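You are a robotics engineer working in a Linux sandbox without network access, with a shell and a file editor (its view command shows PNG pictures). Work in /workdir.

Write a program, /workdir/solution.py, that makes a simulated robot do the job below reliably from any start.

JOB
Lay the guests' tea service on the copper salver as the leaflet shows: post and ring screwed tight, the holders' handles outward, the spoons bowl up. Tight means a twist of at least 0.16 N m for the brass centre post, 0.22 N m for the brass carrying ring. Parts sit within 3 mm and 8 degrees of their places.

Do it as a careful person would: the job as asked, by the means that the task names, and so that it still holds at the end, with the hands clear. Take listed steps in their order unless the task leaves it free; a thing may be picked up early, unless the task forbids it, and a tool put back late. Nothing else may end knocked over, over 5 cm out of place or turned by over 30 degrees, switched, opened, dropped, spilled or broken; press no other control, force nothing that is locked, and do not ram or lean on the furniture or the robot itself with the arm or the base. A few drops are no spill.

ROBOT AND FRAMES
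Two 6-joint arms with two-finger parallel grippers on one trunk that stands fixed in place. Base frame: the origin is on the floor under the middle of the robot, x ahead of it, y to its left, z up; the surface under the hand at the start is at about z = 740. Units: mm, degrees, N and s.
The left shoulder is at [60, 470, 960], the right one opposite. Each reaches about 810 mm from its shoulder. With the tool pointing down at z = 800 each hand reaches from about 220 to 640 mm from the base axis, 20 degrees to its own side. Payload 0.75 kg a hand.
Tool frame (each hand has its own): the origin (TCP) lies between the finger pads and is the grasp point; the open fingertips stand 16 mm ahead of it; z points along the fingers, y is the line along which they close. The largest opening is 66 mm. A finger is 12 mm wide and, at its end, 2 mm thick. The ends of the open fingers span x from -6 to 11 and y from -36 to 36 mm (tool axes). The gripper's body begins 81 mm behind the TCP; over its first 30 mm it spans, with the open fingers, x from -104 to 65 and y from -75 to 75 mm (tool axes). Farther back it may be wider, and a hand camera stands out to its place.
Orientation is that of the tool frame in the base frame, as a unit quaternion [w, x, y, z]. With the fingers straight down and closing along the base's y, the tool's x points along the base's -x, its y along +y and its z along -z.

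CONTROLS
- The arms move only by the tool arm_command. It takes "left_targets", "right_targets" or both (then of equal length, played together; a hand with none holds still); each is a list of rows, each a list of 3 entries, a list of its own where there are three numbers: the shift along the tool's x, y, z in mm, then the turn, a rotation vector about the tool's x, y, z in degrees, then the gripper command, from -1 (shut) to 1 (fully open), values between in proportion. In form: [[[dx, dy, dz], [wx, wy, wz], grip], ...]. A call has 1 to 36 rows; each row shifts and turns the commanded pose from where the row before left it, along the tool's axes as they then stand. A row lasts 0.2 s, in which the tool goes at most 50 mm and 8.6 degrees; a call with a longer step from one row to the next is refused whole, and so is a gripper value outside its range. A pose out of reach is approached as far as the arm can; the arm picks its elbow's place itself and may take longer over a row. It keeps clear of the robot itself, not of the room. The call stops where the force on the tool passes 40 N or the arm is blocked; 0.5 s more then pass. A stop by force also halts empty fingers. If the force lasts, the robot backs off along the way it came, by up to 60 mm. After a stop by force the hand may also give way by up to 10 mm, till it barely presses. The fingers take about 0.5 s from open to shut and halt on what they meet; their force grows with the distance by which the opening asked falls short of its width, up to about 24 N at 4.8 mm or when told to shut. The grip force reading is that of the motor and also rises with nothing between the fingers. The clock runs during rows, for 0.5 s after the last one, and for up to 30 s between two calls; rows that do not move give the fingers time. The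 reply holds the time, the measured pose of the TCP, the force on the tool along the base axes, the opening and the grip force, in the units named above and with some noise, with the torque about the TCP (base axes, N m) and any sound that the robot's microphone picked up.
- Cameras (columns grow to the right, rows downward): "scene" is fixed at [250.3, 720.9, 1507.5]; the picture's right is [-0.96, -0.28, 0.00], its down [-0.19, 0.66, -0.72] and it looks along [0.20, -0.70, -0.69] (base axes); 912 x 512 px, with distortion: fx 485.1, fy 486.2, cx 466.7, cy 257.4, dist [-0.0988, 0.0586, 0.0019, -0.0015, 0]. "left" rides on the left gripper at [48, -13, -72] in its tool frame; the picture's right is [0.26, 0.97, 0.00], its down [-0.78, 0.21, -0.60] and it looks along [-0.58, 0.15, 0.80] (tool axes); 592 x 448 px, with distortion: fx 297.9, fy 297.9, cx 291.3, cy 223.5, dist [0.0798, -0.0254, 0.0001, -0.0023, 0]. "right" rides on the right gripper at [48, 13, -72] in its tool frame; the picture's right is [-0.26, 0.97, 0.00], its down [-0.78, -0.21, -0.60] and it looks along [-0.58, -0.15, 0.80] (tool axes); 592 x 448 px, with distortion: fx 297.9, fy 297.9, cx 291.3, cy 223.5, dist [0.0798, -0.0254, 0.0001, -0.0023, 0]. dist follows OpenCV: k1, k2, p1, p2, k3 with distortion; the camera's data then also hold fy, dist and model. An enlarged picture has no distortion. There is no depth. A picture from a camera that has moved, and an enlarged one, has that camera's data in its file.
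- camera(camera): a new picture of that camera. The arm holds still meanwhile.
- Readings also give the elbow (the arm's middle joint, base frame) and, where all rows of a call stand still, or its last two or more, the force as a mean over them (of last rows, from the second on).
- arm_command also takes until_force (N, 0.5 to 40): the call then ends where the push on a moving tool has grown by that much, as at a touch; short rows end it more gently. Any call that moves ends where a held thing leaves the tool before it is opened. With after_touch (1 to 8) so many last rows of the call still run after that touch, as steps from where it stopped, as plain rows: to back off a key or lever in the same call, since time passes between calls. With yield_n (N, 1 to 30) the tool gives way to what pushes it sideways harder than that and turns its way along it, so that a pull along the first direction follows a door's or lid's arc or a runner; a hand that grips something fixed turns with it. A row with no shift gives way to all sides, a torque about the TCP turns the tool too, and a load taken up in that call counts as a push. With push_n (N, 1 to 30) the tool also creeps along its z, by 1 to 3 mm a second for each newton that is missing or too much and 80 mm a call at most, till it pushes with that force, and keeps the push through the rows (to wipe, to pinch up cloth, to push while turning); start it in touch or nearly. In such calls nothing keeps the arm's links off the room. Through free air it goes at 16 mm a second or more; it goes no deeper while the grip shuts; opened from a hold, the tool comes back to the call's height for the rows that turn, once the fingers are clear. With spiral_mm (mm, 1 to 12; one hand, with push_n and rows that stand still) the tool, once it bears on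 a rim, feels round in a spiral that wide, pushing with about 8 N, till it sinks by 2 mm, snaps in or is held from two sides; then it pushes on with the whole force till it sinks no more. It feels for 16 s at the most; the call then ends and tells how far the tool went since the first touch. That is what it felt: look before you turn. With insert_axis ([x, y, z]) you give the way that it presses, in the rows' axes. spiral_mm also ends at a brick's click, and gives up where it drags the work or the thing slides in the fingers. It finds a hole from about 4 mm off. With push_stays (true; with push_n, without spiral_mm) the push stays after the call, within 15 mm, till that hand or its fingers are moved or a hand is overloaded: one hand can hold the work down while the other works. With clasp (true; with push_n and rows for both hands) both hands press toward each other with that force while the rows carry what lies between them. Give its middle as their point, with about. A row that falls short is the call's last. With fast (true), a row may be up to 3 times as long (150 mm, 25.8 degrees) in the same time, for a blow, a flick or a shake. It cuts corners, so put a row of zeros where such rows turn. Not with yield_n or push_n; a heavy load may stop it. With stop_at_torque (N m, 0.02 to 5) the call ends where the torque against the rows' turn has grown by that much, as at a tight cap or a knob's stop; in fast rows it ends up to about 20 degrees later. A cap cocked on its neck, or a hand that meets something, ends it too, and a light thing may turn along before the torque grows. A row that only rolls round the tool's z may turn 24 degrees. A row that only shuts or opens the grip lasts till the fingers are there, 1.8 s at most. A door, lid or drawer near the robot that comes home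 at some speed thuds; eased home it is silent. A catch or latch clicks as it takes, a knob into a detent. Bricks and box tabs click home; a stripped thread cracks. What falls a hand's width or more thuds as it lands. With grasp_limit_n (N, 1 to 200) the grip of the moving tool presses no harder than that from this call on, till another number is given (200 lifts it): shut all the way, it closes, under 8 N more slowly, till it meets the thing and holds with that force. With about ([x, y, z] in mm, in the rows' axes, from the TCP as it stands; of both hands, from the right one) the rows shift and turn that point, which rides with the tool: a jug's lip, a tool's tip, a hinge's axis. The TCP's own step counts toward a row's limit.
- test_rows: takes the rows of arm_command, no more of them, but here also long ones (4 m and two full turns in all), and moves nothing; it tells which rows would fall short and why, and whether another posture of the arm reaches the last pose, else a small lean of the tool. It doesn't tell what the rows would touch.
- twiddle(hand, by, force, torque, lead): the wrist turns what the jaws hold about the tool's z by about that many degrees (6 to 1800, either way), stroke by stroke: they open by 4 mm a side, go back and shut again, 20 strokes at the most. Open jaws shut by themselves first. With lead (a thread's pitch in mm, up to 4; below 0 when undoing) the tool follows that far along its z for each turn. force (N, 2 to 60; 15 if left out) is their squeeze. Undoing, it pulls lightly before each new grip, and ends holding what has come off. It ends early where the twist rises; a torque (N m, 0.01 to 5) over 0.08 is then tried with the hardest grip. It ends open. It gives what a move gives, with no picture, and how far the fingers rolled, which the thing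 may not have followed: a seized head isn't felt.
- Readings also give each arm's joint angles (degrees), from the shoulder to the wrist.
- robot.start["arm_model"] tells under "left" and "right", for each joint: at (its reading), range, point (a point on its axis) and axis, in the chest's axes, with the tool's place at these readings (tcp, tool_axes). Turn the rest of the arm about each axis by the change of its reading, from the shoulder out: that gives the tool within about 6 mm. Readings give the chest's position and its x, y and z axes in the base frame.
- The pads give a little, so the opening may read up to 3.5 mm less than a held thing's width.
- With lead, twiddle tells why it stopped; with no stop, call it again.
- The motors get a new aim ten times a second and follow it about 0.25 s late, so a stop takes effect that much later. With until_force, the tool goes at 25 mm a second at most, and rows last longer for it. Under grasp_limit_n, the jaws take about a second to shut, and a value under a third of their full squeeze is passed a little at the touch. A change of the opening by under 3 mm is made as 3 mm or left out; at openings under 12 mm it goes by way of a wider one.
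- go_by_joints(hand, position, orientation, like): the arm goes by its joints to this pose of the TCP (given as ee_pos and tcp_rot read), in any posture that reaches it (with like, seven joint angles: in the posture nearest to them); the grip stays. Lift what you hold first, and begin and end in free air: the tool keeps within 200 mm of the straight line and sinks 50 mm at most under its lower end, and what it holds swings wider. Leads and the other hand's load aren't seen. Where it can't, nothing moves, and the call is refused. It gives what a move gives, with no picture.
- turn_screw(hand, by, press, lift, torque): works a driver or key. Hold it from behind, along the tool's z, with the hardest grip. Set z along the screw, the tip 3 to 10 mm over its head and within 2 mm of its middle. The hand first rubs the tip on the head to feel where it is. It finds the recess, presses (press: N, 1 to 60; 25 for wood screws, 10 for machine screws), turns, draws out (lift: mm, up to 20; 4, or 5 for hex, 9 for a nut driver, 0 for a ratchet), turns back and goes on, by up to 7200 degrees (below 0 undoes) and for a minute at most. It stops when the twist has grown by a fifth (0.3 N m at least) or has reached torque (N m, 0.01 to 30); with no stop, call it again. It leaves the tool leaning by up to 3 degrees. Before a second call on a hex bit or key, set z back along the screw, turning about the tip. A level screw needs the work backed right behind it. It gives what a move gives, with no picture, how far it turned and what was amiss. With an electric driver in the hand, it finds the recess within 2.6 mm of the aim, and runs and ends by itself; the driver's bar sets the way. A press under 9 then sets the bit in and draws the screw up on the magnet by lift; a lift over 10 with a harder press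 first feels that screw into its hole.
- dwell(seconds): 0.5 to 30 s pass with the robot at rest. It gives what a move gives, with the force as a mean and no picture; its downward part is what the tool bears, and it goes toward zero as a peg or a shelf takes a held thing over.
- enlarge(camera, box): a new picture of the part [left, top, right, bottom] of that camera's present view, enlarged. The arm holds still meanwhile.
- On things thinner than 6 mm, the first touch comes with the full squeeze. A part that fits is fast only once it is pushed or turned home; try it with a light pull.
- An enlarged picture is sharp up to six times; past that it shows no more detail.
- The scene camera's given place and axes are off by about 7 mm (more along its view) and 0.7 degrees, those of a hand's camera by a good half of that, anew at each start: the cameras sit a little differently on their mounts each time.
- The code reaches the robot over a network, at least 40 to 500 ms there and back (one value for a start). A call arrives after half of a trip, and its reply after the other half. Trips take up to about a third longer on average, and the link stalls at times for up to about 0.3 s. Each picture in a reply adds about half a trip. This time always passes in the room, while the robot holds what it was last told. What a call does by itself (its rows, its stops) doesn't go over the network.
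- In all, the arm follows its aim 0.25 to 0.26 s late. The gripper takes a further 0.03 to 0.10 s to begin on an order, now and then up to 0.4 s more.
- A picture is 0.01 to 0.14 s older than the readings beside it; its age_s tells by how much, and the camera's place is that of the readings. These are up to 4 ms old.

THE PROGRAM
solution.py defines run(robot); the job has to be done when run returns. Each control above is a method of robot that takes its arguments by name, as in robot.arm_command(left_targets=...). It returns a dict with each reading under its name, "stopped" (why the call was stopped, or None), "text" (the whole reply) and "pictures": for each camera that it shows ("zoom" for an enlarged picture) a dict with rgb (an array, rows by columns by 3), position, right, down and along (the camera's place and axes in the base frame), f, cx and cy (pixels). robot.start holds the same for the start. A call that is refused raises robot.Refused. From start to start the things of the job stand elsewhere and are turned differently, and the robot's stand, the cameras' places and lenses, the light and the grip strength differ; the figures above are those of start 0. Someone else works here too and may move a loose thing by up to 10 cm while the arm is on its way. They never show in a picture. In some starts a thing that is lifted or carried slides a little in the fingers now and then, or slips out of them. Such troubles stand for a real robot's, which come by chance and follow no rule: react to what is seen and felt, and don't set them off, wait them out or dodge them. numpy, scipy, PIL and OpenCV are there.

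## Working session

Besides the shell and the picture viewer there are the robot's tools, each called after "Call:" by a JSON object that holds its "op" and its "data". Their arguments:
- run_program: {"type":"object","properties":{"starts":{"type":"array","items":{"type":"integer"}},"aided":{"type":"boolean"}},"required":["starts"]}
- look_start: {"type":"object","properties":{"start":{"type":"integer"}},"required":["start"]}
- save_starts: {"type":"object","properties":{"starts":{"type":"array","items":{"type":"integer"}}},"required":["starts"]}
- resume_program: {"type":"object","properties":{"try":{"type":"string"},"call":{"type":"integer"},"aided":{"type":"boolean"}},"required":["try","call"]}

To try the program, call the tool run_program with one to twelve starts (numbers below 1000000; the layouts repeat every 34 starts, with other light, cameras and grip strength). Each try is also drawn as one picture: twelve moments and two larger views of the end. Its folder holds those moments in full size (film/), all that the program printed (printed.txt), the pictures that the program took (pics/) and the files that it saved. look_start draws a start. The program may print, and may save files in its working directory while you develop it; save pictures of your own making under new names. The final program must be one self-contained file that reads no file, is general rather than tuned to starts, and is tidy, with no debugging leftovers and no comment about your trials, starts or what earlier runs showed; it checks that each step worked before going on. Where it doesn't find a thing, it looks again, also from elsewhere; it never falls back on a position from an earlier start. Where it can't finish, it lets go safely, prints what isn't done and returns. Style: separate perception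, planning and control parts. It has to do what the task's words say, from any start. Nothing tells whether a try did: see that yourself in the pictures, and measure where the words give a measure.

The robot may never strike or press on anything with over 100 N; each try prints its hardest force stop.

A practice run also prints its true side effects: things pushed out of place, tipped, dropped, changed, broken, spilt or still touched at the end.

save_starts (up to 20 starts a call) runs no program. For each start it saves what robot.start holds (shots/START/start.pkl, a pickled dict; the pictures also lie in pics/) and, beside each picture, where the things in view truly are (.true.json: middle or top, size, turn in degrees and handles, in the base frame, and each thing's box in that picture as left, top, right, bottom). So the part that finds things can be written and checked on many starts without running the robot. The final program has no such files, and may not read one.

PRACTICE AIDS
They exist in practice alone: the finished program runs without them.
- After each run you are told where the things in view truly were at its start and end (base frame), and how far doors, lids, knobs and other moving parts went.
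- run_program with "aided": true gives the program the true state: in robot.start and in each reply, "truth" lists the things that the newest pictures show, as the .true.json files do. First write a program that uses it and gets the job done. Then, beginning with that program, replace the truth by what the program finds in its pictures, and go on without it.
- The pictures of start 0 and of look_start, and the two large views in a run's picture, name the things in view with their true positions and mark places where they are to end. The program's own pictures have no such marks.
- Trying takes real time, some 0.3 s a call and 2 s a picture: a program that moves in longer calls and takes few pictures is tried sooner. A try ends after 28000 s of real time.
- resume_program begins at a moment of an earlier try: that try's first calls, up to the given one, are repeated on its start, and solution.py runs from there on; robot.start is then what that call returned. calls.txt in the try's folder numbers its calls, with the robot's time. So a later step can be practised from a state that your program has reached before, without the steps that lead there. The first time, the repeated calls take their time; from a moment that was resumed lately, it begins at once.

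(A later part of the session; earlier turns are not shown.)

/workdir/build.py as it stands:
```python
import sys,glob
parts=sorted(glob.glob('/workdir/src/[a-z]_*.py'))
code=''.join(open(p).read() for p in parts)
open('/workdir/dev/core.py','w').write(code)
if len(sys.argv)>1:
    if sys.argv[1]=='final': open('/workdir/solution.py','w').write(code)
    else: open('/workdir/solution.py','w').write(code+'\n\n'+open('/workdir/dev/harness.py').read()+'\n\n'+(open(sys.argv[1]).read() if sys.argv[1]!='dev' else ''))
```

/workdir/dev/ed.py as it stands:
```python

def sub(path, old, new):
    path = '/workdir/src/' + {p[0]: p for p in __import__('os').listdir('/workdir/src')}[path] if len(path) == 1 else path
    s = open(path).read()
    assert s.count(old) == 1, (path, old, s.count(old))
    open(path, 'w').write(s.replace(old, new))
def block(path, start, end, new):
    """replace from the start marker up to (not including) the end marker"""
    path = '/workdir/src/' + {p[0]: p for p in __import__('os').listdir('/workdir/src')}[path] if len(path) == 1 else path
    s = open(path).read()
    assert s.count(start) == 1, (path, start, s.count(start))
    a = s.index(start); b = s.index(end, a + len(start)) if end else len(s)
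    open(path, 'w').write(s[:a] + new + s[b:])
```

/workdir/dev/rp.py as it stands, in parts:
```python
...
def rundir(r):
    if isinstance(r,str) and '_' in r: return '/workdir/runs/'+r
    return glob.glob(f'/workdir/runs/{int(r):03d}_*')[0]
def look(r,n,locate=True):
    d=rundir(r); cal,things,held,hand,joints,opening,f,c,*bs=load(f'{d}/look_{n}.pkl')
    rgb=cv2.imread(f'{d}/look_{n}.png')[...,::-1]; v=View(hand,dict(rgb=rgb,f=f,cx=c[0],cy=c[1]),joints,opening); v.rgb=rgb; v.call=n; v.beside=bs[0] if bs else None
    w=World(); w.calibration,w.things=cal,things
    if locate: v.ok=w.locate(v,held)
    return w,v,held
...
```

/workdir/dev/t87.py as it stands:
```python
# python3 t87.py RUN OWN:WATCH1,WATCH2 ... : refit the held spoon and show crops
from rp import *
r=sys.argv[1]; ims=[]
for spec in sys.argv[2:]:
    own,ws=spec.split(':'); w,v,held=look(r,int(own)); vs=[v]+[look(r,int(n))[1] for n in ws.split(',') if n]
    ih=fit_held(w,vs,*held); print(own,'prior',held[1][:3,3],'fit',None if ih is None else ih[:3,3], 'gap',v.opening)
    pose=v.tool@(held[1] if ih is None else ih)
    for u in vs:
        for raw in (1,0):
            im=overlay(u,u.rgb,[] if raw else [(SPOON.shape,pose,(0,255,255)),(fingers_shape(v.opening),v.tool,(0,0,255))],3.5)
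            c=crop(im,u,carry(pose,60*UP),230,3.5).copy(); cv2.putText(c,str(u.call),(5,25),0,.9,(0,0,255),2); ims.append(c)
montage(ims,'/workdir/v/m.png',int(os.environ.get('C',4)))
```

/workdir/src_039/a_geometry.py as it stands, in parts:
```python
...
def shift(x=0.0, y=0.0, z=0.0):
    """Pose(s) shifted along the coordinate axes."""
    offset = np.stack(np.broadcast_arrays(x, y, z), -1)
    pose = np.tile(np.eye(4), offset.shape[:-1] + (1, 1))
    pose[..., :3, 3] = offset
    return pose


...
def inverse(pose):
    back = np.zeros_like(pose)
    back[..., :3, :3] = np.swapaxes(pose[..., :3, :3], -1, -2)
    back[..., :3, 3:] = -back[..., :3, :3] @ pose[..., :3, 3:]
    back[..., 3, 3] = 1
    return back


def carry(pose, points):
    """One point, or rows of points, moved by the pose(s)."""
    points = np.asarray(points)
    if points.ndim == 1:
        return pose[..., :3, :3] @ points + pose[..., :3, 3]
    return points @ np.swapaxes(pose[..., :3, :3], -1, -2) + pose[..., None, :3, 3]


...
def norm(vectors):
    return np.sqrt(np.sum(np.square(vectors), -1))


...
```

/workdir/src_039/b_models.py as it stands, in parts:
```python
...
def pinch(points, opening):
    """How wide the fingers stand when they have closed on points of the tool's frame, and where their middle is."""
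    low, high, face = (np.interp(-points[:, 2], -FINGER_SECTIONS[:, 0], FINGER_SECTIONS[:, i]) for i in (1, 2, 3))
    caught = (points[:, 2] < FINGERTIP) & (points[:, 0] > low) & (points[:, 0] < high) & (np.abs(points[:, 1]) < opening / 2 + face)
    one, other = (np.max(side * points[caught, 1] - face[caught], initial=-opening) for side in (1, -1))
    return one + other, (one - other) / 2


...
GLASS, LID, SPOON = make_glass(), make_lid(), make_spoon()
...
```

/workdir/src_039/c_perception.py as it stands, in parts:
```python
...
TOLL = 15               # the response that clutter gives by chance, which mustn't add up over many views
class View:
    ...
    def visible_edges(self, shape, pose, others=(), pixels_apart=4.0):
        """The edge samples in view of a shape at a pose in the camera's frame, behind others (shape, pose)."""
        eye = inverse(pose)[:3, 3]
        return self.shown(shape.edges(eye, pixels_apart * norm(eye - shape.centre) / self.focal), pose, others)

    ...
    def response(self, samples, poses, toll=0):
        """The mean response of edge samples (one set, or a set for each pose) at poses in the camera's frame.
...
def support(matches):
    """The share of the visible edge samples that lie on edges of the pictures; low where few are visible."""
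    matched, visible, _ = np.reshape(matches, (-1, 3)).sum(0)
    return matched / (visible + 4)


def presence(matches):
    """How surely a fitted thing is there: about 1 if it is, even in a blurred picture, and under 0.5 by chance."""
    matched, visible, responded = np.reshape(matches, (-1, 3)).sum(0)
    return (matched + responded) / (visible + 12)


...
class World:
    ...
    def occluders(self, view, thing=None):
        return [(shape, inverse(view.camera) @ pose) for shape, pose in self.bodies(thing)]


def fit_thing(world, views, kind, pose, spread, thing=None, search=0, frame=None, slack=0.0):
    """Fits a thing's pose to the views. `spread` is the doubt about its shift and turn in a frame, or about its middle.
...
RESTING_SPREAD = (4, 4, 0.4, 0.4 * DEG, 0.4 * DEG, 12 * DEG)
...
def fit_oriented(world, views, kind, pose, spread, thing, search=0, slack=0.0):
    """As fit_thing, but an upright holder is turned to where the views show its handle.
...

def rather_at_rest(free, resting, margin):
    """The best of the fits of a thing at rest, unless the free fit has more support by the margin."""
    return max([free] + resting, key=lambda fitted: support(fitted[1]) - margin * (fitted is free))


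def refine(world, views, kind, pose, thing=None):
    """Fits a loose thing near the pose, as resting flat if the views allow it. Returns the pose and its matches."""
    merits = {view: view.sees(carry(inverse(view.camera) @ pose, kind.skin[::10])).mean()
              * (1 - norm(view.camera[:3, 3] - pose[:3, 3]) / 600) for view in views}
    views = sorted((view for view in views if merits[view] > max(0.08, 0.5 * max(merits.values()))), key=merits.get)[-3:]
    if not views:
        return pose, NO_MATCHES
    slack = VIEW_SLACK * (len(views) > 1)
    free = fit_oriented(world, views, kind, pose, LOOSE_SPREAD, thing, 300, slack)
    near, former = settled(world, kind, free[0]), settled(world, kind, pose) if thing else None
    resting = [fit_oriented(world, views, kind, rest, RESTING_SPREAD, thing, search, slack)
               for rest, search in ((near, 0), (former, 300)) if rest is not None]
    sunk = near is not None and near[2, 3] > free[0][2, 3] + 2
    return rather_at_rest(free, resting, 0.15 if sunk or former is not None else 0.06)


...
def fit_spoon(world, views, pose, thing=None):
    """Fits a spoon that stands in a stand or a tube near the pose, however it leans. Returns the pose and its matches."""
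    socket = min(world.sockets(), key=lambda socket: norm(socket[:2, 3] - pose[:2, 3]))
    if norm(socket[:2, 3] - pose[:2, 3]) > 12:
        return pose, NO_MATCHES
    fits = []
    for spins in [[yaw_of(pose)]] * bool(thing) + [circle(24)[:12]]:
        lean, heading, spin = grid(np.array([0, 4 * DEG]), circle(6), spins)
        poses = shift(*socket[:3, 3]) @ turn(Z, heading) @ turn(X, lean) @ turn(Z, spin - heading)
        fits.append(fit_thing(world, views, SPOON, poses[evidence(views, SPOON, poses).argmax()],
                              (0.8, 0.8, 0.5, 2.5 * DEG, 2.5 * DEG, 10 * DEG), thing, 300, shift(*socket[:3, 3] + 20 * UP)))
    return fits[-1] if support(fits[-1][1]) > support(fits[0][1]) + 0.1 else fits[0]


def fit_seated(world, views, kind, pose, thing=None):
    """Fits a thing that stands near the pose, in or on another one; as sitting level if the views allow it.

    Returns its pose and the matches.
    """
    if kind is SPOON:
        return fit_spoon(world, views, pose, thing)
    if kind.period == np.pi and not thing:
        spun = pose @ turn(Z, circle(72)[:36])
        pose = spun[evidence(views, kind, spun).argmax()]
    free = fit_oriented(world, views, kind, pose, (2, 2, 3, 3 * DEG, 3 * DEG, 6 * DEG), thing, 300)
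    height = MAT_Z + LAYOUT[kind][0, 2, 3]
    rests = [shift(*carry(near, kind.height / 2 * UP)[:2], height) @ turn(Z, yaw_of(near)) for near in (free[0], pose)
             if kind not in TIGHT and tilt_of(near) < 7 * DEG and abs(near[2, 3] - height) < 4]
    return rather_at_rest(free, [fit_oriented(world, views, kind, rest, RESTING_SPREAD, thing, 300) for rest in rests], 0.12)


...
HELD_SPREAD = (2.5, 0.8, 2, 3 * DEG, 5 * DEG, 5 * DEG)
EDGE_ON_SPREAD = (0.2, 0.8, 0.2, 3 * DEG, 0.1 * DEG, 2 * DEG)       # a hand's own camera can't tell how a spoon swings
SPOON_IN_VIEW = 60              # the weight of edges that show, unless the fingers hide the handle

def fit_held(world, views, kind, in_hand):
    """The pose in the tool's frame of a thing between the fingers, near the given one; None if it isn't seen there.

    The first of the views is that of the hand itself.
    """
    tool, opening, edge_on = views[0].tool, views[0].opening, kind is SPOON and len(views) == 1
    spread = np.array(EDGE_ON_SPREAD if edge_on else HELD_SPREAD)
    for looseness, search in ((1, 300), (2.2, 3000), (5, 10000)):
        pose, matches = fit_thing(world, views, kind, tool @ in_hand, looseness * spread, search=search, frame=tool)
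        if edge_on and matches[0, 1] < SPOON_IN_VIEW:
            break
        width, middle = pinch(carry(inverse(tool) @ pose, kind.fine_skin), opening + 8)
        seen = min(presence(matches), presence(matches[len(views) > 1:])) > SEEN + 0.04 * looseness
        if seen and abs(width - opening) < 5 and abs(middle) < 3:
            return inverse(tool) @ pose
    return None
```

```bash
cd /workdir/dev; cat > _e.py <<'EOF'
from ed import *
sub('c','''    spread = np.array(EDGE_ON_SPREAD if edge_on else HELD_SPREAD)
    for looseness, search in ((1, 300), (2.2, 3000), (5, 10000)):
        pose, matches = fit_thing(world, views, kind, tool @ in_hand, looseness * spread, search=search, frame=tool)
''','''    spread = np.array(EDGE_ON_SPREAD if edge_on else HELD_SPREAD)
    guesses = tool @ in_hand @ shift(z=SPOON_SLIPS if kind is SPOON and not edge_on else [0])
    for looseness, search in ((1, 300), (2.2, 3000), (5, 10000)):
        expected, *slipped = (fit_thing(world, views, kind, guess, looseness * spread, search=search, frame=tool) for guess in guesses)
        pose, matches = preferring([expected], slipped, 0.04)
''')
sub('c','''SPOON_IN_VIEW = 60 ''','''SPOON_SLIPS = (0, -7, -14, 7)   # along its handle, whose edges would fit anywhere
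SPOON_IN_VIEW = 60 ''')
sub('c','''def rather_at_rest(free, resting, margin):
    """The best of the fits of a thing at rest, unless the free fit has more support by the margin."""
    return max([free] + resting, key=lambda fitted: support(fitted[1]) - margin * (fitted is free))
''','''def preferring(likely, others, margin):
    """The best of the likely fits, unless one of the others has more support by the margin."""
    merits = [support(matches) + margin for _, matches in likely] + [support(matches) for _, matches in others]
    return (likely + others)[np.argmax(merits)]
''')
sub('c','rather_at_rest(free, resting, 0.15','preferring(resting, [free], 0.15')
sub('c','rather_at_rest(free, [fit_oriented(world, views, kind, rest, RESTING_SPREAD, thing, 300) for rest in rests], 0.12)','preferring([fit_oriented(world, views, kind, rest, RESTING_SPREAD, thing, 300) for rest in rests], [free], 0.12)')
sub('c','''    return fits[-1] if support(fits[-1][1]) > support(fits[0][1]) + 0.1 else fits[0]''','''    return preferring(fits[:1], fits[1:], 0.1)''')
EOF
python3 _e.py; cd ..; python3 build.py; cd dev; python3 t87.py 039_start68 1157:1154,1156 1166:1163,1165 1185:1182,1184 1213:1210,1212 1264:1261,1263
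```

```text
1157 prior [54.03  6.52 79.22] fit [64.2  11.13 92.12] gap 2.9
1166 prior [57.39  7.23 79.34] fit [65.5   7.7  91.54] gap 2.9
1185 prior [58.16  7.84 82.2 ] fit [62.29  7.94 83.42] gap 2.6
1213 prior [62.41  5.16 81.89] fit [66.08  6.81 79.2 ] gap 2.6
1264 prior [65.45  5.58 78.98] fit [70.95  7.23 76.45] gap 2.2
```

View /workdir/v/m.png

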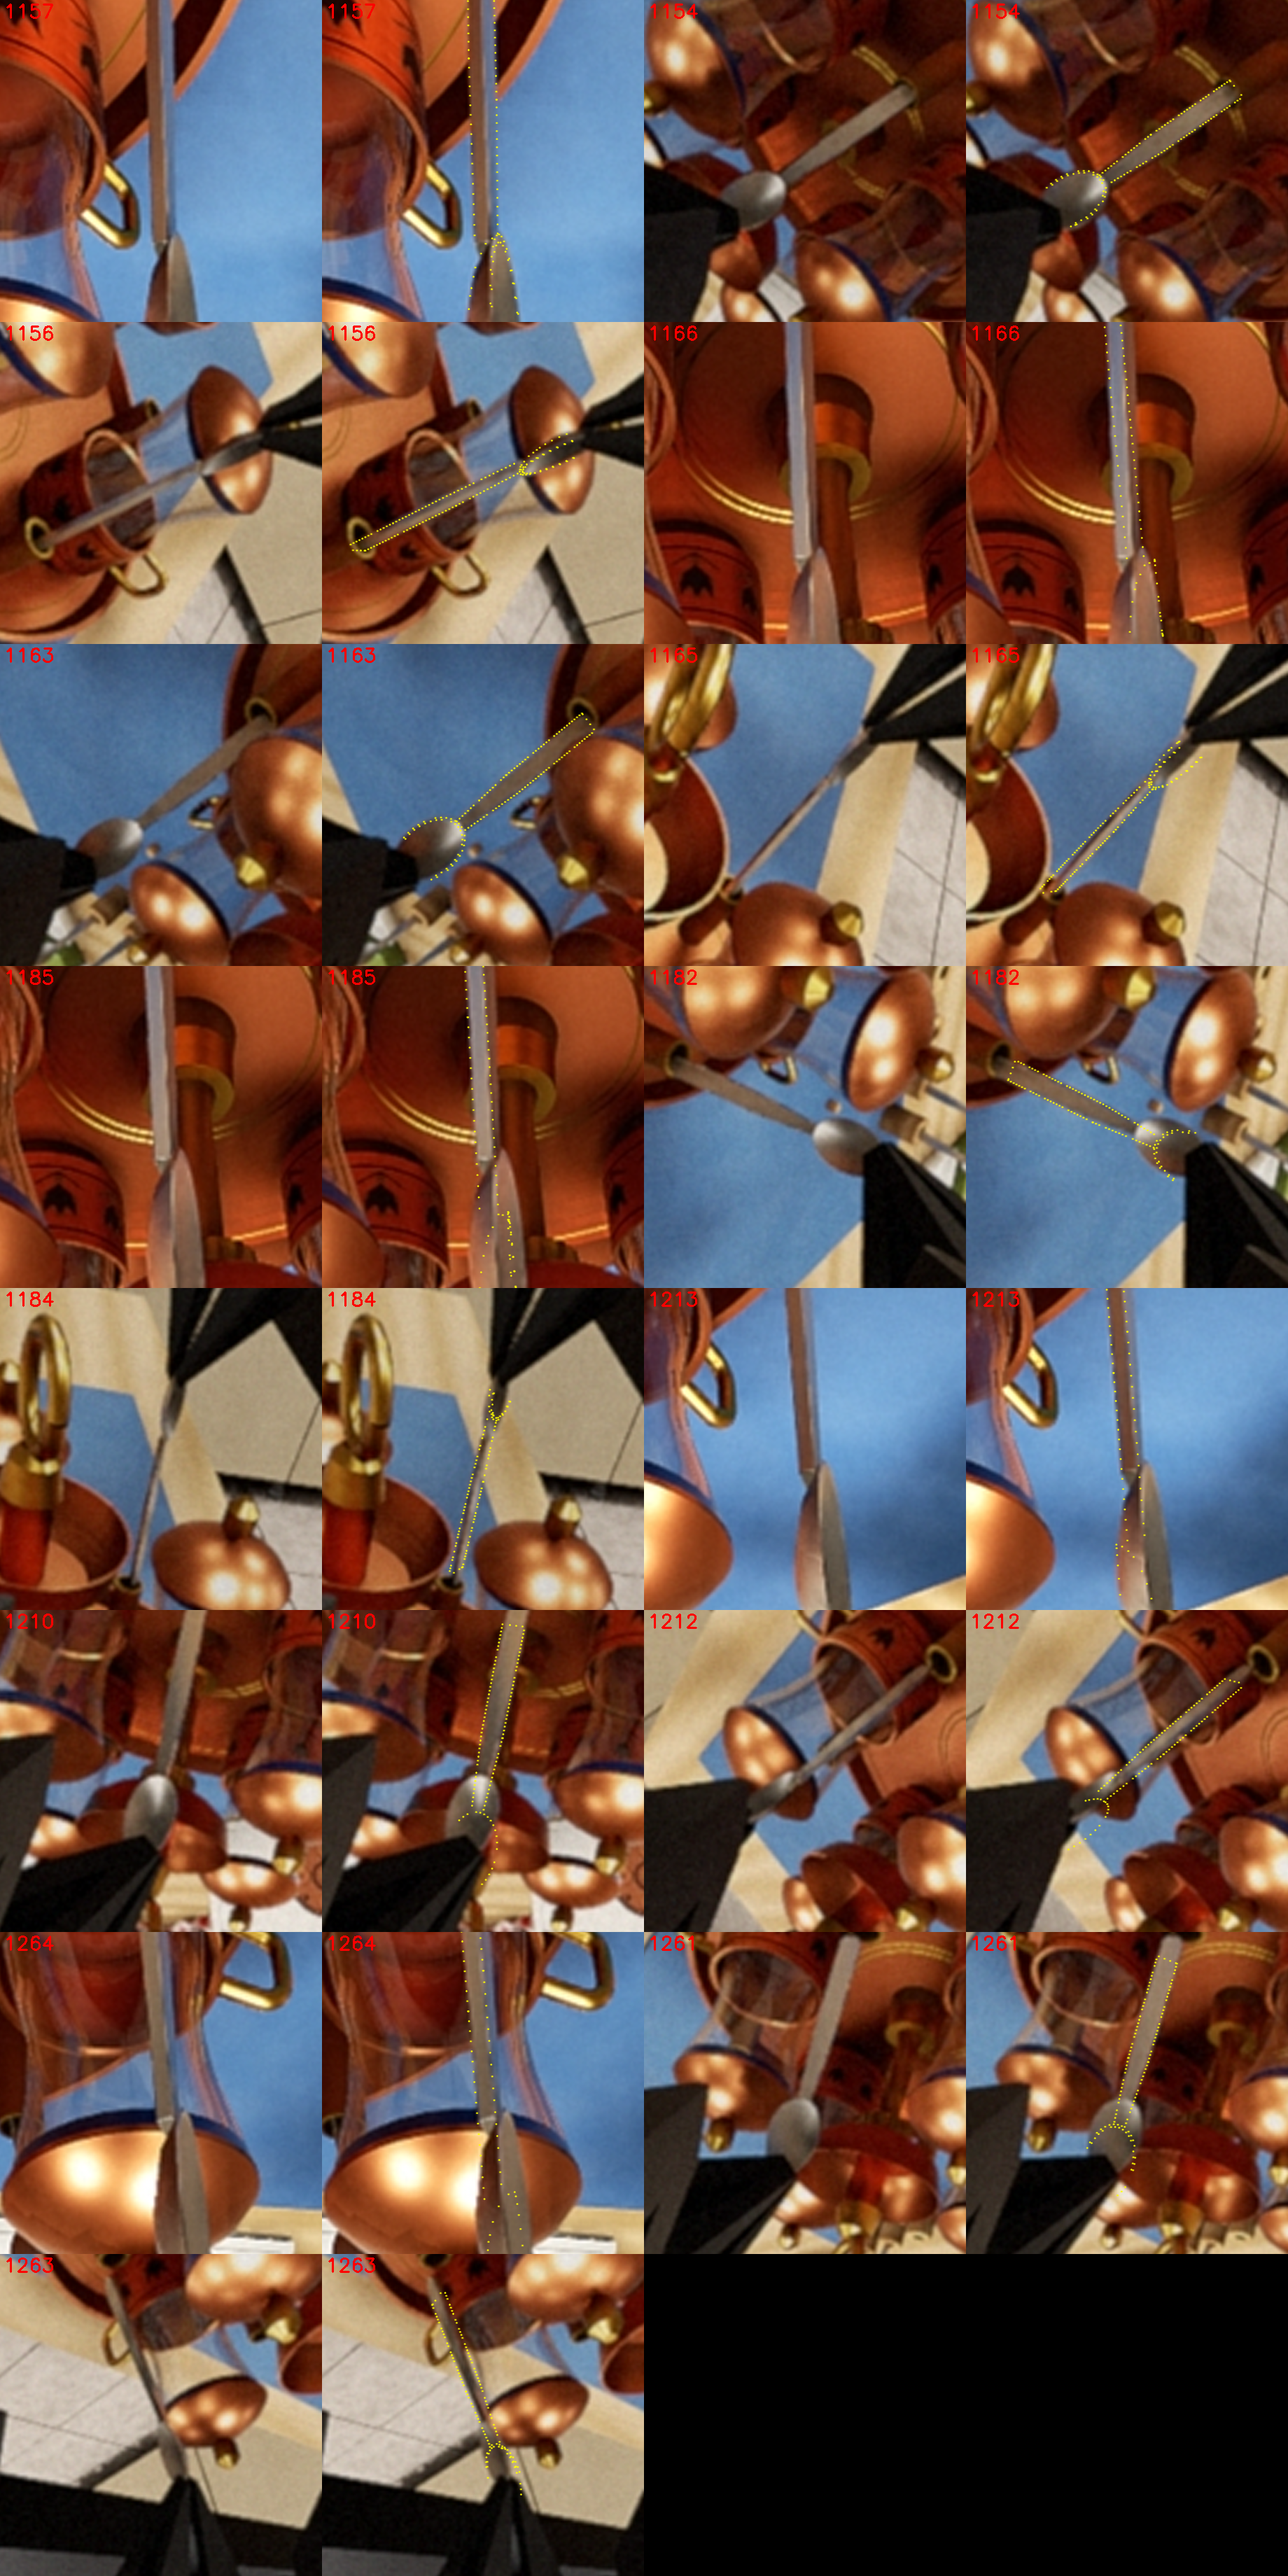

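```bash
cd /workdir/dev; sed -n '/^def pinch/,/^def /p' ../src/b_models.py; cat > t89.py <<'EOF'
from rp import *
r=sys.argv[1]
for spec in sys.argv[2:]:
    own,ws=spec.split(':'); w,v,held=look(r,int(own)); vs=[v]+[look(r,int(n))[1] for n in ws.split(',') if n]
    tool=v.tool; print(own)
    for s in (7,0,-7,-14,-21):
        p,m=fit_thing(w,vs,SPOON,tool@held[1]@shift(z=s),np.array(HELD_SPREAD),search=300,frame=tool); ih=inverse(tool)@p
        print('  ',s,ih[:3,3],round(norm(ih[:3,3]),1),'sup',round(support(m),2),'pre',round(presence(m),2),round(presence(m[1:]),2),m[:,0].round(),m[:,1].round(),pinch(carry(ih,SPOON.fine_skin),v.opening+8))
EOF
python3 t89.py 039_start68 1157:1154,1156 1166:1163,1165 1185:1182,1184 1213:1210,1212 1264:1261,1263
```

```text
def pinch(points, opening):
    """How wide the fingers stand when they have closed on points of the tool's frame, and where their middle is."""
    low, high, face = (np.interp(-points[:, 2], -FINGER_SECTIONS[:, 0], FINGER_SECTIONS[:, i]) for i in (1, 2, 3))
    caught = (points[:, 2] < FINGERTIP) & (points[:, 0] > low) & (points[:, 0] < high) & (np.abs(points[:, 1]) < opening / 2 + face)
    one, other = (np.max(side * points[caught, 1] - face[caught], initial=-opening) for side in (1, -1))
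    return one + other, (one - other) / 2


def fingers_shape(opening):
1157
   7 [51.08  9.33 76.44] 92.4 sup 0.5 pre 0.86 0.73 [58. 20. 23.] [107.  39.  51.] (np.float64(3.382742426254554), np.float64(0.362852361991875))
   0 [55.51  8.53 79.31] 97.2 sup 0.49 pre 0.87 0.91 [31. 32. 29.] [90. 44. 51.] (np.float64(3.615965799979577), np.float64(0.18132045437826227))
   -7 [62.26 10.74 89.62] 109.7 sup 0.58 pre 0.96 0.89 [68. 34. 37.] [120.  54.  63.] (np.float64(3.6500519838955774), np.float64(-0.3286995930542431))
   -14 [64.22 11.11 92.09] 112.8 sup 0.64 pre 1.05 0.93 [77. 38. 33.] [112.  54.  61.] (np.float64(3.3590611665582566), np.float64(-0.392222198879567))
   -21 [65.06 11.32 93.71] 114.6 sup 0.66 pre 1.07 0.99 [73. 38. 42.] [111.  53.  63.] (np.float64(2.8214117043246967), np.float64(-0.7377019567743073))
1166
   7 [52.09  6.32 74.39] 91.0 sup 0.52 pre 0.93 0.86 [45. 20. 32.] [93. 43. 47.] (np.float64(2.7001888494804627), np.float64(0.5797563439890002))
   0 [57.85  6.79 81.05] 99.8 sup 0.53 pre 0.91 0.78 [57. 28. 34.] [106.  58.  58.] (np.float64(4.3685638146680885), np.float64(0.8682889500553025))
   -7 [63.69  7.5  89.2 ] 109.9 sup 0.62 pre 1.06 1.0 [58. 40. 33.] [99. 52. 56.] (np.float64(4.165434808792691), np.float64(1.290177771897832))
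   -14 [65.44  7.7  91.46] 112.7 sup 0.63 pre 1.08 1.0 [62. 42. 32.] [100.  54.  59.] (np.float64(3.8248126265749134), np.float64(1.3345112353819975))
   -21 [68.54  8.25 95.25] 117.6 sup 0.58 pre 1.01 1.05 [32. 36. 31.] [75. 45. 47.] (np.float64(2.477937145361567), np.float64(1.3778635836879065))
1185
   7 [58.    6.57 77.37] 96.9 sup 0.56 pre 0.91 0.79 [58. 31. 29.] [105.  53.  50.] (np.float64(3.938790505818944), np.float64(0.9061855114026018))
   0 [61.93  7.71 83.18] 104.0 sup 0.61 pre 0.98 0.77 [63. 23. 25.] [88. 47. 44.] (np.float64(4.992063152524293), np.float64(-0.9765121227557846))
   -7 [67.63  7.13 88.98] 112.0 sup 0.56 pre 0.97 0.93 [40. 42. 25.] [80. 56. 51.] (np.float64(3.9593329217843096), np.float64(1.4839049894133864))
   -14 [69.62  7.43 91.2 ] 115.0 sup 0.58 pre 1.01 0.9 [57. 43. 23.] [99. 55. 55.] (np.float64(3.2431806926438456), np.float64(1.4682349010880864))
   -21 [71.36  7.48 93.24] 117.7 sup 0.56 pre 0.98 0.84 [59. 37. 23.] [102.  57.  51.] (np.float64(2.43908875773762), np.float64(1.530325444166841))
1213
   7 [62.15  6.27 75.79] 98.2 sup 0.74 pre 1.1 0.93 [65. 38. 31.] [82. 51. 45.] (np.float64(4.747923675087156), np.float64(-1.4170076282038981))
   0 [66.13  6.52 78.97] 103.2 sup 0.71 pre 1.09 0.93 [61. 38. 32.] [80. 52. 48.] (np.float64(4.631487151235577), np.float64(-0.9161559670665114))
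   -7 [70.32  7.   83.51] 109.4 sup 0.66 pre 1.04 0.93 [53. 33. 33.] [76. 53. 46.] (np.float64(4.370808054191142), np.float64(-0.6587551332255641))
   -14 [74.72  7.48 88.54] 116.1 sup 0.64 pre 1.03 0.98 [44. 41. 42.] [69. 62. 63.] (np.float64(3.167545170701672), np.float64(-0.3026380213817882))
   -21 [78.02  7.76 92.  ] 120.9 sup 0.59 pre 0.92 0.87 [36. 35. 44.] [63. 65. 65.] (np.float64(0.8663437563989702), np.float64(-0.24274027032932546))
1264
   7 [63.6   5.83 70.09] 94.8 sup 0.56 pre 0.9 0.73 [55. 24. 22.] [86. 45. 44.] (np.float64(4.5496998974096226), np.float64(-1.7091167358615496))
   0 [63.59  5.42 80.07] 102.4 sup 0.53 pre 0.85 0.51 [71. 10. 21.] [100.  44.  44.] (np.float64(5.205573674670413), np.float64(-1.7949779615290191))
   -7 [78.23  8.23 83.39] 114.6 sup 0.57 pre 0.98 0.83 [50. 29. 25.] [69. 54. 57.] (np.float64(3.410756958005908), np.float64(-1.2898432130079998))
   -14 [79.57  7.88 84.21] 116.1 sup 0.55 pre 0.94 0.82 [44. 31. 25.] [67. 56. 57.] (np.float64(3.1403350421305714), np.float64(-0.8084582458118402))
   -21 [83.07  8.14 87.83] 121.2 sup 0.48 pre 0.83 0.81 [49. 28. 22.] [105.  50.  46.] (np.float64(0.4769887804491343), np.float64(-0.8021824245497362))
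```

```bash
cd /workdir/dev; cat > t90.py <<'EOF'
from rp import *
import re
def cases(r):
    L=open(rundir(r)+'/out.txt').read().split('\n'); ws=[]
    for l in L:
        m=re.match(r'\[(\d+) ',l)
        if not m: continue
        if 'locate' in l and 'True' in l: ws.append(int(m.group(1)))
        if 'held spoon' in l:
            k=len(re.search(r'pre \S+ \[([^\]]*)\]',l).group(1).split())
            if k>1: yield ws[-1],ws[-k:-1]
def axial(w,vs,p,slips):
    tot=np.zeros(len(slips)); wt=np.zeros(len(slips))
    for v in vs:
        oth=w.occluders(v)
        for i,s in enumerate(slips):
            seen=inverse(v.camera)@p@shift(z=s); sm=v.visible_edges(SPOON.shape,seen,oth,1.5)
            if len(sm)<3: continue
            sm=sm.copy(); sm[:,6]*=1-sm[:,5]**2/np.sum(sm[:,3:6]**2,1)
            if sm[:,6].sum()<1e-3: continue
            tot[i]+=v.response(sm,seen[None],TOLL)[0]*sm[:,6].sum(); wt[i]+=sm[:,6].sum()
    return tot,wt
if __name__=='__main__':
  slips=np.arange(8,-21,-1.)
  for r in sys.argv[1:]:
    for own,ws in cases(r):
        w,v,held=look(r,own); vs=[v]+[look(r,n)[1] for n in ws]; tool=v.tool
        p,m=fit_thing(w,vs,SPOON,tool@held[1],np.array(HELD_SPREAD),search=300,frame=tool)
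        t,wt=axial(w,vs,p,slips); t1,_=axial(w,vs[1:],p,slips)
        print(r[-2:],own,len(vs),'d %.0f'%norm((inverse(tool)@p)[:3,3]),'best %3.0f'%slips[t.argmax()],'%3.0f'%slips[t1.argmax()],'w %.0f'%wt[8],' '.join('%2.0f'%x for x in t[::2]),flush=True)
EOF
(timeout 550 python3 t90.py 039_start68 039_start64 > /tmp/a.txt & timeout 550 python3 t90.py 039_start66 039_start65 > /tmp/b.txt; wait); cat /tmp/a.txt /tmp/b.txt
```

```text
68 950 3 d 98 best -15 -15 w 17 -3 -3 -4 -5 -5 -5 -4 -4 -4 -3 -2 -2 -2 -3 -4
68 956 3 d 100 best -16 -12 w 21 -3 -3 -4 -4 -4 -4 -4 -4 -3 -2 -2 -3 -2 -3 -3
68 985 3 d 99 best -15 -15 w 29 -4 -4 -3 -3 -5 -5 -6 -6 -6 -5 -2 -1 -2 -3 -5
68 993 2 d 99 best -16 -16 w 14 -3 -2 -2 -1 -2 -3 -3 -4 -4 -3 -2 -1 -0 -1 -2
68 1016 3 d 99 best -16 -16 w 17 -3 -3 -3 -3 -2 -3 -4 -4 -4 -4 -2  0  0 -1 -2
68 1025 3 d 114 best   0  -1 w 58 -4 -4 -4  2  6  3 -2 -5 -5 -9 -13 -13 -13 -14 -16
68 1034 3 d 116 best   2   2 w 57 -3  0  4  7  3  0 -6 -11 -16 -20 -19 -18 -19 -20 -21
68 1050 3 d 116 best   2   1 w 51  0  3  6  7  6  3 -0 -4 -9 -15 -18 -18 -17 -15 -14
68 1086 3 d 95 best   8   8 w 9  1  1  1  0  0  0 -1 -2 -3 -3 -4 -4 -3 -3 -2
68 1094 3 d 97 best -18 -20 w 29  1  0 -1  0  1  1  2  0 -2 -1 -1  1  1  2  2
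68 1100 3 d 96 best -20   4 w 22 -1 -0 -0 -0 -3 -4 -4 -4 -3 -3 -2 -2 -1 -1  0
68 1118 3 d 97 best   6   6 w 25  0  0 -1 -2 -4 -3 -3 -2 -1 -1 -0 -1 -1 -1 -2
68 1157 3 d 98 best -16 -16 w 28 -2 -2 -2 -3 -4 -5 -5 -6 -7 -7 -5 -3  0 -1 -1
68 1166 3 d 101 best -12 -12 w 56 -3 -4 -3 -2 -1  0 -0  0 -0  2  5  4  1 -2 -3
68 1185 3 d 106 best  -7  -8 w 52 -9 -7 -4 -2 -2 -1  1  3  3  2  0 -1 -1 -2 -6
68 1213 3 d 103 best -17 -15 w 26 -4 -3 -3 -4 -5 -6 -7 -8 -8 -5 -3  0  0 -1 -3
68 1235 3 d 103 best -18 -13 w 36 -5 -3 -1 -2 -2 -3 -5 -4 -5 -5 -4 -2 -2 -1 -2
68 1264 3 d 102 best -20 -18 w 36 -3 -4 -3 -4 -4 -4 -2 -2 -2 -3 -2 -3 -1 -1  0
68 1270 3 d 104 best -14 -14 w 30 -3 -3 -4 -4 -4 -4 -3 -4 -3 -2 -0  1  0 -1 -2
64 801 3 d 100 best -20   6 w 63 -2  1  3  2  1 -3 -4 -2 -4 -0  0  2  2  3  4
64 814 3 d 101 best   6   7 w 60 -0  3  2  0  2  2  2  0 -0 -1  0  1  0 -0  0
64 850 3 d 104 best   0   0 w 38 -2 -4 -2  3  5  1 -4 -6 -5 -4 -4 -4 -6 -6 -6
64 865 3 d 105 best   0   0 w 33 -1 -1 -3  0  1  1 -2 -5 -5 -4 -4 -4 -4 -4 -5
64 899 3 d 98 best   0   0 w 41 -0 -0 -0  1  1  0 -1 -1 -1 -2 -4 -5 -5 -5 -5
64 915 3 d 99 best   3   3 w 39  0  1  3  2  0  0  1  1  1  2  1  0  1  0  0
64 947 3 d 94 best   1   1 w 25 -0  0  1  0  0 -2 -5 -8 -9 -11 -10 -10 -9 -11 -10
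64 951 2 d 94 best   2   0 w 17  0  0  1  1  1 -0 -3 -4 -4 -5 -5 -5 -5 -6 -6
64 969 3 d 94 best  -1  -2 w 5  0  0 -0  0  0  0 -2 -3 -5 -4 -4 -4 -3 -3 -2
66 937 3 d 101 best   3 -17 w 63  0  3  4  2 -1 -0 -2 -0  1 -0 -0  1  1  2  4
66 948 3 d 101 best   4   8 w 37  0  1  1 -0 -1 -1 -1 -2 -2 -2 -2 -3 -2 -2 -1
66 984 3 d 104 best   0   0 w 32 -4 -3 -3 -2 -1 -2 -4 -6 -6 -5 -5 -4 -5 -5 -5
66 993 3 d 104 best   2   2 w 73 -4 -1  2  3  2 -6 -8 -7 -6 -8 -9 -9 -10 -10 -11
66 999 3 d 104 best   1   1 w 73 -4 -3 -0  3  3 -4 -9 -13 -13 -14 -12 -9 -7 -7 -10
66 1010 3 d 105 best   2   2 w 46 -0 -0 -0  1  0 -4 -8 -10 -11 -9 -9 -10 -11 -13 -14
66 1044 3 d 99 best   2   1 w 34 -4 -0  4  6  5  2  1  1  0  0  1 -1 -2 -1 -3
66 1058 3 d 98 best -18   1 w 54 -0 -1  3  6  5  3  4  3  3  3  3  5  6  6  6
66 1090 3 d 98 best   0   3 w 42 -1 -1 -1 -0 -0 -3 -4 -5 -6 -7 -8 -7 -7 -7 -5
65 826 3 d 101 best   2   1 w 49 -1 -1  2  5  3  1 -1 -3 -6 -6 -6 -6 -6 -6 -8
65 844 3 d 103 best   1   1 w 46  0  1  2  3  2  2  1 -0 -0  1  1  2  3  3  2
65 890 3 d 99 best   1   1 w 45 -0  0  1  3  3  1 -0 -2 -1 -2 -4 -5 -5 -5 -6
65 906 3 d 99 best   7  -2 w 20 -0 -0 -1 -1 -1 -1 -1 -4 -4 -4 -3 -3 -3 -2 -3
65 939 3 d 101 best   0   0 w 73 -3 -1 -0  5  7  3 -1 -3 -6 -7 -9 -7 -7 -5 -6
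65 957 3 d 101 best   1   1 w 47 -1 -1  1  2  1 -0 -2 -3 -4 -2 -2 -4 -6 -6 -7
65 989 3 d 93 best   3   3 w 32 -0  0  1  1  1  1 -1 -5 -8 -9 -10 -9 -10 -10 -10
65 1005 3 d 93 best   4   4 w 39 -0  0  1  0 -1 -4 -6 -6 -6 -7 -7 -7 -8 -8 -8
```

```bash
cd /workdir/dev; cat > t91.py <<'EOF'
from t90 import *
for r in sys.argv[1:]:
    for own,ws in cases(r):
        w,v,held=look(r,own); vs=[v]+[look(r,n)[1] for n in ws]; tool=v.tool; o=''
        for s in (0,-8,-16):
            p,m=fit_thing(w,vs,SPOON,tool@held[1]@shift(z=s),np.array(HELD_SPREAD),search=300,frame=tool); ih=inverse(tool)@p
            o+=' | d%4.0f s%.2f p%.2f pw%.2f w%4.1f'%(norm(ih[:3,3]),support(m),presence(m),presence(m[1:]),pinch(carry(ih,SPOON.fine_skin),v.opening+8)[0])
        print(r[-2:],'%4d'%own,'gap',v.opening,o,flush=True)
EOF
(timeout 570 python3 t91.py 039_start68 039_start64 039_start67 > /tmp/a.txt & timeout 570 python3 t91.py 039_start66 039_start65 039_start58 > /tmp/b.txt; wait); cat /tmp/a.txt /tmp/b.txt
```

```text
68  950 gap 3.8  | d  98 s0.67 p1.03 pw0.82 w 3.4 | d 110 s0.71 p1.10 pw1.00 w 3.8 | d 112 s0.77 p1.14 pw1.07 w 3.7
68  956 gap 3.8  | d 105 s0.67 p1.04 pw0.87 w 3.9 | d 110 s0.73 p1.12 pw1.02 w 3.9 | d 113 s0.74 p1.14 pw1.05 w 3.4
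68  985 gap 3.8  | d  99 s0.68 p1.06 pw0.96 w 4.2 | d 109 s0.63 p1.00 pw0.87 w 4.1 | d 111 s0.60 p1.00 pw0.97 w 3.7
68  993 gap 3.8  | d  99 s0.64 p0.99 pw0.66 w 4.1 | d 108 s0.67 p1.03 pw0.71 w 4.4 | d 115 s0.66 p1.05 pw0.82 w 3.0
68 1016 gap 2.6  | d  98 s0.59 p0.94 pw0.61 w 4.0 | d 110 s0.64 p0.97 pw0.73 w 4.0 | d 114 s0.62 p0.98 pw0.93 w 3.3
68 1025 gap 1.9  | d 114 s0.66 p1.04 pw0.90 w 3.3 | d 118 s0.57 p0.93 pw0.87 w 2.1 | d 124 s0.51 p0.79 pw0.82 w-19.8
68 1034 gap 1.9  | d 115 s0.73 p1.13 pw1.10 w 2.6 | d 117 s0.73 p1.10 pw1.03 w 1.8 | d 130 s0.55 p0.76 pw0.78 w-19.8
68 1050 gap 1.9  | d 114 s0.58 p0.96 pw0.85 w 2.9 | d 119 s0.61 p0.94 pw0.89 w 1.1 | d 127 s0.51 p0.69 pw0.58 w-19.8
68 1086 gap 3.8  | d  95 s0.64 p0.93 pw0.96 w 2.9 | d 103 s0.54 p0.77 pw0.90 w 4.1 | d 113 s0.56 p0.76 pw0.74 w 2.8
68 1094 gap 3.8  | d  97 s0.52 p0.77 pw0.82 w 3.3 | d 105 s0.64 p0.91 pw0.91 w 3.9 | d 115 s0.59 p0.83 pw0.81 w 2.7
68 1100 gap 3.8  | d  96 s0.73 p0.99 pw1.01 w 3.1 | d 106 s0.68 p0.95 pw0.90 w 3.6 | d 113 s0.66 p0.99 pw0.93 w 2.9
68 1118 gap 3.8  | d  97 s0.63 p0.70 pw0.73 w 3.2 | d 105 s0.66 p0.76 pw0.76 w 2.9 | d 113 s0.57 p0.67 pw0.68 w 2.9
68 1157 gap 2.9  | d  97 s0.53 p0.91 pw0.94 w 3.5 | d 111 s0.64 p1.03 pw0.97 w 3.5 | d 112 s0.53 p0.89 pw0.81 w 3.7
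68 1166 gap 2.9  | d 102 s0.68 p1.10 pw0.86 w 4.4 | d 111 s0.65 p1.09 pw1.04 w 4.2 | d 113 s0.64 p1.10 pw1.05 w 3.4
68 1185 gap 2.6  | d 103 s0.60 p0.99 pw0.80 w 4.2 | d 112 s0.60 p1.04 pw0.94 w 3.6 | d 115 s0.59 p1.02 pw0.93 w 3.1
68 1213 gap 2.6  | d 103 s0.74 p1.12 pw0.99 w 5.0 | d 114 s0.66 p1.02 pw0.96 w 3.6 | d 119 s0.65 p1.02 pw0.99 w 1.9
68 1235 gap 2.6  | d 103 s0.63 p0.99 pw0.64 w 5.6 | d 111 s0.59 p0.94 pw0.73 w 4.6 | d 116 s0.63 p1.06 pw1.07 w 2.7
68 1264 gap 2.2  | d 104 s0.59 p0.96 pw0.76 w 5.2 | d 115 s0.55 p0.96 pw0.81 w 3.4 | d 116 s0.60 p1.00 pw0.88 w 3.2
68 1270 gap 2.2  | d 106 s0.64 p1.00 pw0.78 w 5.1 | d 115 s0.62 p1.02 pw0.89 w 3.6 | d 119 s0.60 p0.98 pw0.94 w 2.0
64  801 gap 4.1  | d  99 s0.78 p1.10 pw1.05 w 3.2 | d 101 s0.80 p1.12 pw1.11 w 3.5 | d 112 s0.69 p0.98 pw0.94 w 3.3
64  814 gap 4.1  | d 100 s0.79 p1.02 pw0.86 w 3.4 | d 108 s0.73 p0.97 pw0.78 w 3.7 | d 115 s0.63 p0.89 pw0.66 w 2.8
64  850 gap 4.4  | d 104 s0.81 p1.21 pw1.06 w 4.6 | d 108 s0.72 p1.10 pw0.93 w 4.4 | d 119 s0.67 p0.98 pw0.80 w 2.1
64  865 gap 4.4  | d 104 s0.69 p1.00 pw0.77 w 4.8 | d 111 s0.60 p0.87 pw0.73 w 4.0 | d 119 s0.58 p0.86 pw0.61 w 1.5
64  899 gap 4.1  | d  98 s0.78 p1.05 pw1.13 w 3.5 | d 102 s0.77 p1.03 pw1.07 w 3.8 | d 109 s0.73 p1.00 pw1.04 w 3.7
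64  915 gap 4.1  | d  99 s0.81 p0.91 pw0.91 w 3.7 | d 106 s0.58 p0.68 pw0.75 w 3.9 | d 115 s0.58 p0.80 pw0.81 w 2.3
64  947 gap 3.7  | d  94 s0.71 p1.05 pw0.93 w 2.8 | d 102 s0.66 p0.97 pw0.88 w 3.8 | d 109 s0.63 p0.89 pw0.76 w 3.6
64  951 gap 3.7  | d  94 s0.82 p1.18 pw0.97 w 3.4 | d 101 s0.74 p1.02 pw0.71 w 5.0 | d 109 s0.65 p0.85 pw0.80 w 4.5
64  969 gap 3.7  | d  94 s0.79 p1.05 pw0.83 w 3.3 | d 101 s0.77 p1.03 pw0.81 w 4.3 | d 111 s0.65 p0.86 pw0.58 w 3.9
67  851 gap 3.7  | d  99 s0.81 p1.16 pw0.99 w 3.5 | d 103 s0.76 p1.13 pw1.02 w 4.0 | d 114 s0.68 p1.00 pw0.85 w 3.4
67  859 gap 3.7  | d  98 s0.85 p1.22 pw1.08 w 3.5 | d 105 s0.81 p1.16 pw1.06 w 4.0 | d 113 s0.79 p1.14 pw1.05 w 3.4
67  872 gap 3.7  | d  99 s0.74 p0.99 pw0.82 w 3.5 | d 106 s0.70 p0.97 pw0.64 w 4.1 | d 114 s0.62 p0.88 pw0.58 w 3.4
67  905 gap 3.7  | d  96 s0.76 p1.11 pw1.08 w 3.1 | d 102 s0.66 p0.99 pw0.93 w 3.6 | d 116 s0.64 p0.99 pw0.91 w 1.3
67  917 gap 3.7  | d  96 s0.80 p1.06 pw0.96 w 3.0 | d 101 s0.66 p0.90 pw0.78 w 3.8 | d 112 s0.59 p0.81 pw0.64 w 3.4
67  949 gap 3.7  | d  92 s0.82 p1.12 pw1.16 w 2.7 | d 100 s0.73 p1.05 pw1.14 w 3.2 | d 106 s0.76 p1.07 pw1.14 w 3.1
67  964 gap 3.7  | d  93 s0.76 p0.85 pw0.80 w 2.9 | d  95 s0.71 p0.80 pw0.78 w 3.5 | d 110 s0.58 p0.60 pw0.63 w 2.6
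67  998 gap 3.7  | d  94 s0.73 p1.08 pw1.12 w 2.8 | d 100 s0.62 p0.93 pw0.99 w 3.4 | d 109 s0.55 p0.80 pw0.83 w 3.2
67 1004 gap 3.7  | d  94 s0.82 p1.13 pw1.15 w 2.6 | d  99 s0.70 p1.00 pw1.00 w 3.2 | d 109 s0.58 p0.80 pw0.85 w 3.2
67 1019 gap 3.7  | d  93 s0.80 p0.91 pw0.89 w 2.5 | d 103 s0.57 p0.64 pw0.67 w 3.4 | d 110 s0.57 p0.67 pw0.67 w 1.4
66  937 gap 3.9  | d 101 s0.75 p1.07 pw0.98 w 3.4 | d 105 s0.66 p0.99 pw0.91 w 3.8 | d 112 s0.60 p0.90 pw0.82 w 3.3
66  948 gap 3.9  | d 101 s0.75 p1.00 pw0.71 w 3.5 | d 109 s0.64 p0.84 pw0.54 w 3.6 | d 117 s0.63 p0.86 pw0.49 w 2.4
66  984 gap 3.9  | d 104 s0.71 p1.11 pw0.97 w 4.0 | d 111 s0.67 p1.03 pw0.87 w 3.7 | d 116 s0.64 p0.99 pw0.81 w 3.0
66  993 gap 3.9  | d 104 s0.77 p1.11 pw1.02 w 4.0 | d 107 s0.63 p1.00 pw0.85 w 4.3 | d 118 s0.61 p0.92 pw0.75 w 2.4
66  999 gap 3.9  | d 104 s0.75 p1.09 pw0.99 w 4.2 | d 105 s0.68 p1.02 pw0.86 w 4.5 | d 120 s0.62 p0.87 pw0.77 w 1.6
66 1010 gap 3.9  | d 105 s0.64 p0.94 pw0.77 w 4.8 | d 107 s0.53 p0.83 pw0.80 w 4.5 | d 117 s0.55 p0.80 pw0.63 w 2.6
66 1044 gap 3.9  | d  97 s0.80 p1.16 pw1.10 w 3.0 | d 106 s0.66 p0.96 pw0.98 w 3.7 | d 112 s0.59 p0.84 pw0.92 w 2.5
66 1058 gap 3.9  | d  98 s0.73 p1.00 pw0.89 w 3.0 | d 105 s0.68 p0.93 pw0.83 w 3.6 | d 113 s0.62 p0.81 pw0.62 w 2.8
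66 1090 gap 3.9  | d  98 s0.76 p1.12 pw0.91 w 3.4 | d 104 s0.66 p0.97 pw0.81 w 4.0 | d 113 s0.64 p0.99 pw0.73 w 3.6
65  826 gap 4.5  | d 103 s0.77 p1.12 pw1.09 w 3.5 | d 106 s0.71 p1.08 pw1.04 w 3.8 | d 114 s0.69 p1.04 pw0.99 w 3.1
65  844 gap 4.5  | d 103 s0.73 p1.00 pw0.86 w 3.7 | d 109 s0.65 p0.91 pw0.71 w 3.7 | d 117 s0.61 p0.79 pw0.59 w 2.5
65  890 gap 4.5  | d  99 s0.75 p1.13 pw1.07 w 3.3 | d 107 s0.69 p1.07 pw0.89 w 4.0 | d 111 s0.73 p1.10 pw0.89 w 4.0
65  906 gap 4.5  | d  99 s0.70 p0.94 pw0.75 w 3.5 | d 106 s0.60 p0.84 pw0.61 w 3.8 | d 114 s0.49 p0.74 pw0.37 w 3.3
65  939 gap 3.8  | d 101 s0.68 p1.01 pw1.03 w 3.2 | d 105 s0.56 p0.88 pw0.91 w 3.3 | d 117 s0.54 p0.79 pw0.78 w 0.6
65  957 gap 3.8  | d 101 s0.65 p0.91 pw0.86 w 3.5 | d 101 s0.64 p0.90 pw0.89 w 3.4 | d 117 s0.49 p0.67 pw0.60 w 0.7
65  989 gap 4.5  | d  93 s0.79 p1.06 pw1.08 w 2.7 | d  96 s0.67 p0.96 pw0.99 w 3.4 | d 107 s0.56 p0.75 pw0.85 w 3.5
65 1005 gap 4.5  | d  93 s0.72 p0.86 pw0.80 w 2.8 | d  99 s0.52 p0.62 pw0.66 w 3.6 | d 110 s0.54 p0.64 pw0.62 w 1.4
58  997 gap 3.9  | d 102 s0.76 p1.08 pw1.09 w 3.6 | d 108 s0.70 p1.02 pw0.99 w 3.6 | d 116 s0.66 p0.95 pw0.90 w 2.6
58 1012 gap 3.9  | d 101 s0.70 p0.92 pw0.76 w 3.6 | d 111 s0.63 p0.85 pw0.57 w 3.5 | d 116 s0.53 p0.72 pw0.43 w 2.1
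58 1069 gap 3.9  | d 101 s0.79 p1.15 pw1.13 w 4.0 | d 106 s0.67 p1.03 pw0.99 w 3.8 | d 120 s0.58 p0.84 pw0.73 w 0.7
58 1075 gap 3.9  | d 101 s0.74 p1.11 pw1.10 w 4.0 | d 103 s0.73 p1.09 pw1.04 w 4.0 | d 114 s0.62 p0.94 pw0.89 w 2.7
58 1091 gap 3.9  | d 101 s0.73 p1.06 pw0.80 w 4.0 | d 110 s0.62 p0.89 pw0.59 w 3.0 | d 118 s0.65 p0.90 pw0.51 w 0.5
58 1128 gap 3.9  | d  98 s0.80 p1.18 pw1.03 w 2.9 | d 104 s0.68 p1.03 pw0.94 w 3.6 | d 113 s0.61 p0.93 pw0.83 w 3.3
58 1142 gap 3.9  | d  97 s0.78 p1.10 pw0.88 w 2.8 | d 108 s0.59 p0.81 pw0.69 w 2.4 | d 113 s0.55 p0.77 pw0.74 w 3.1
58 1205 gap 3.9  | d  95 s0.85 p1.15 pw1.17 w 3.8 | d  95 s0.83 p1.13 pw1.16 w 3.8 | d 107 s0.63 p0.89 pw0.93 w 3.0
58 1216 gap 3.9  | d  95 s0.75 p0.93 pw0.90 w 3.8 | d  95 s0.74 p0.92 pw0.92 w 3.8 | d 110 s0.53 p0.53 pw0.57 w 2.4
58 1250 gap 4.8  | d  98 s0.86 p1.25 pw1.13 w 3.1 | d  98 s0.84 p1.22 pw1.07 w 3.3 | d 112 s0.62 p0.87 pw0.80 w 3.5
58 1261 gap 4.8  | d  97 s0.71 p1.04 pw0.79 w 3.1 | d 105 s0.61 p0.83 pw0.67 w 3.9 | d 114 s0.49 p0.67 pw0.50 w 3.3
58 1298 gap 3.9  | d  93 s0.84 p1.11 pw1.17 w 2.8 | d  95 s0.79 p1.05 pw1.09 w 3.1 | d 108 s0.59 p0.79 pw0.82 w 2.6
58 1313 gap 3.9  | d  93 s0.80 p0.91 pw0.95 w 2.8 | d 100 s0.65 p0.84 pw0.64 w 4.0 | d 108 s0.46 p0.50 pw0.53 w 2.4
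```

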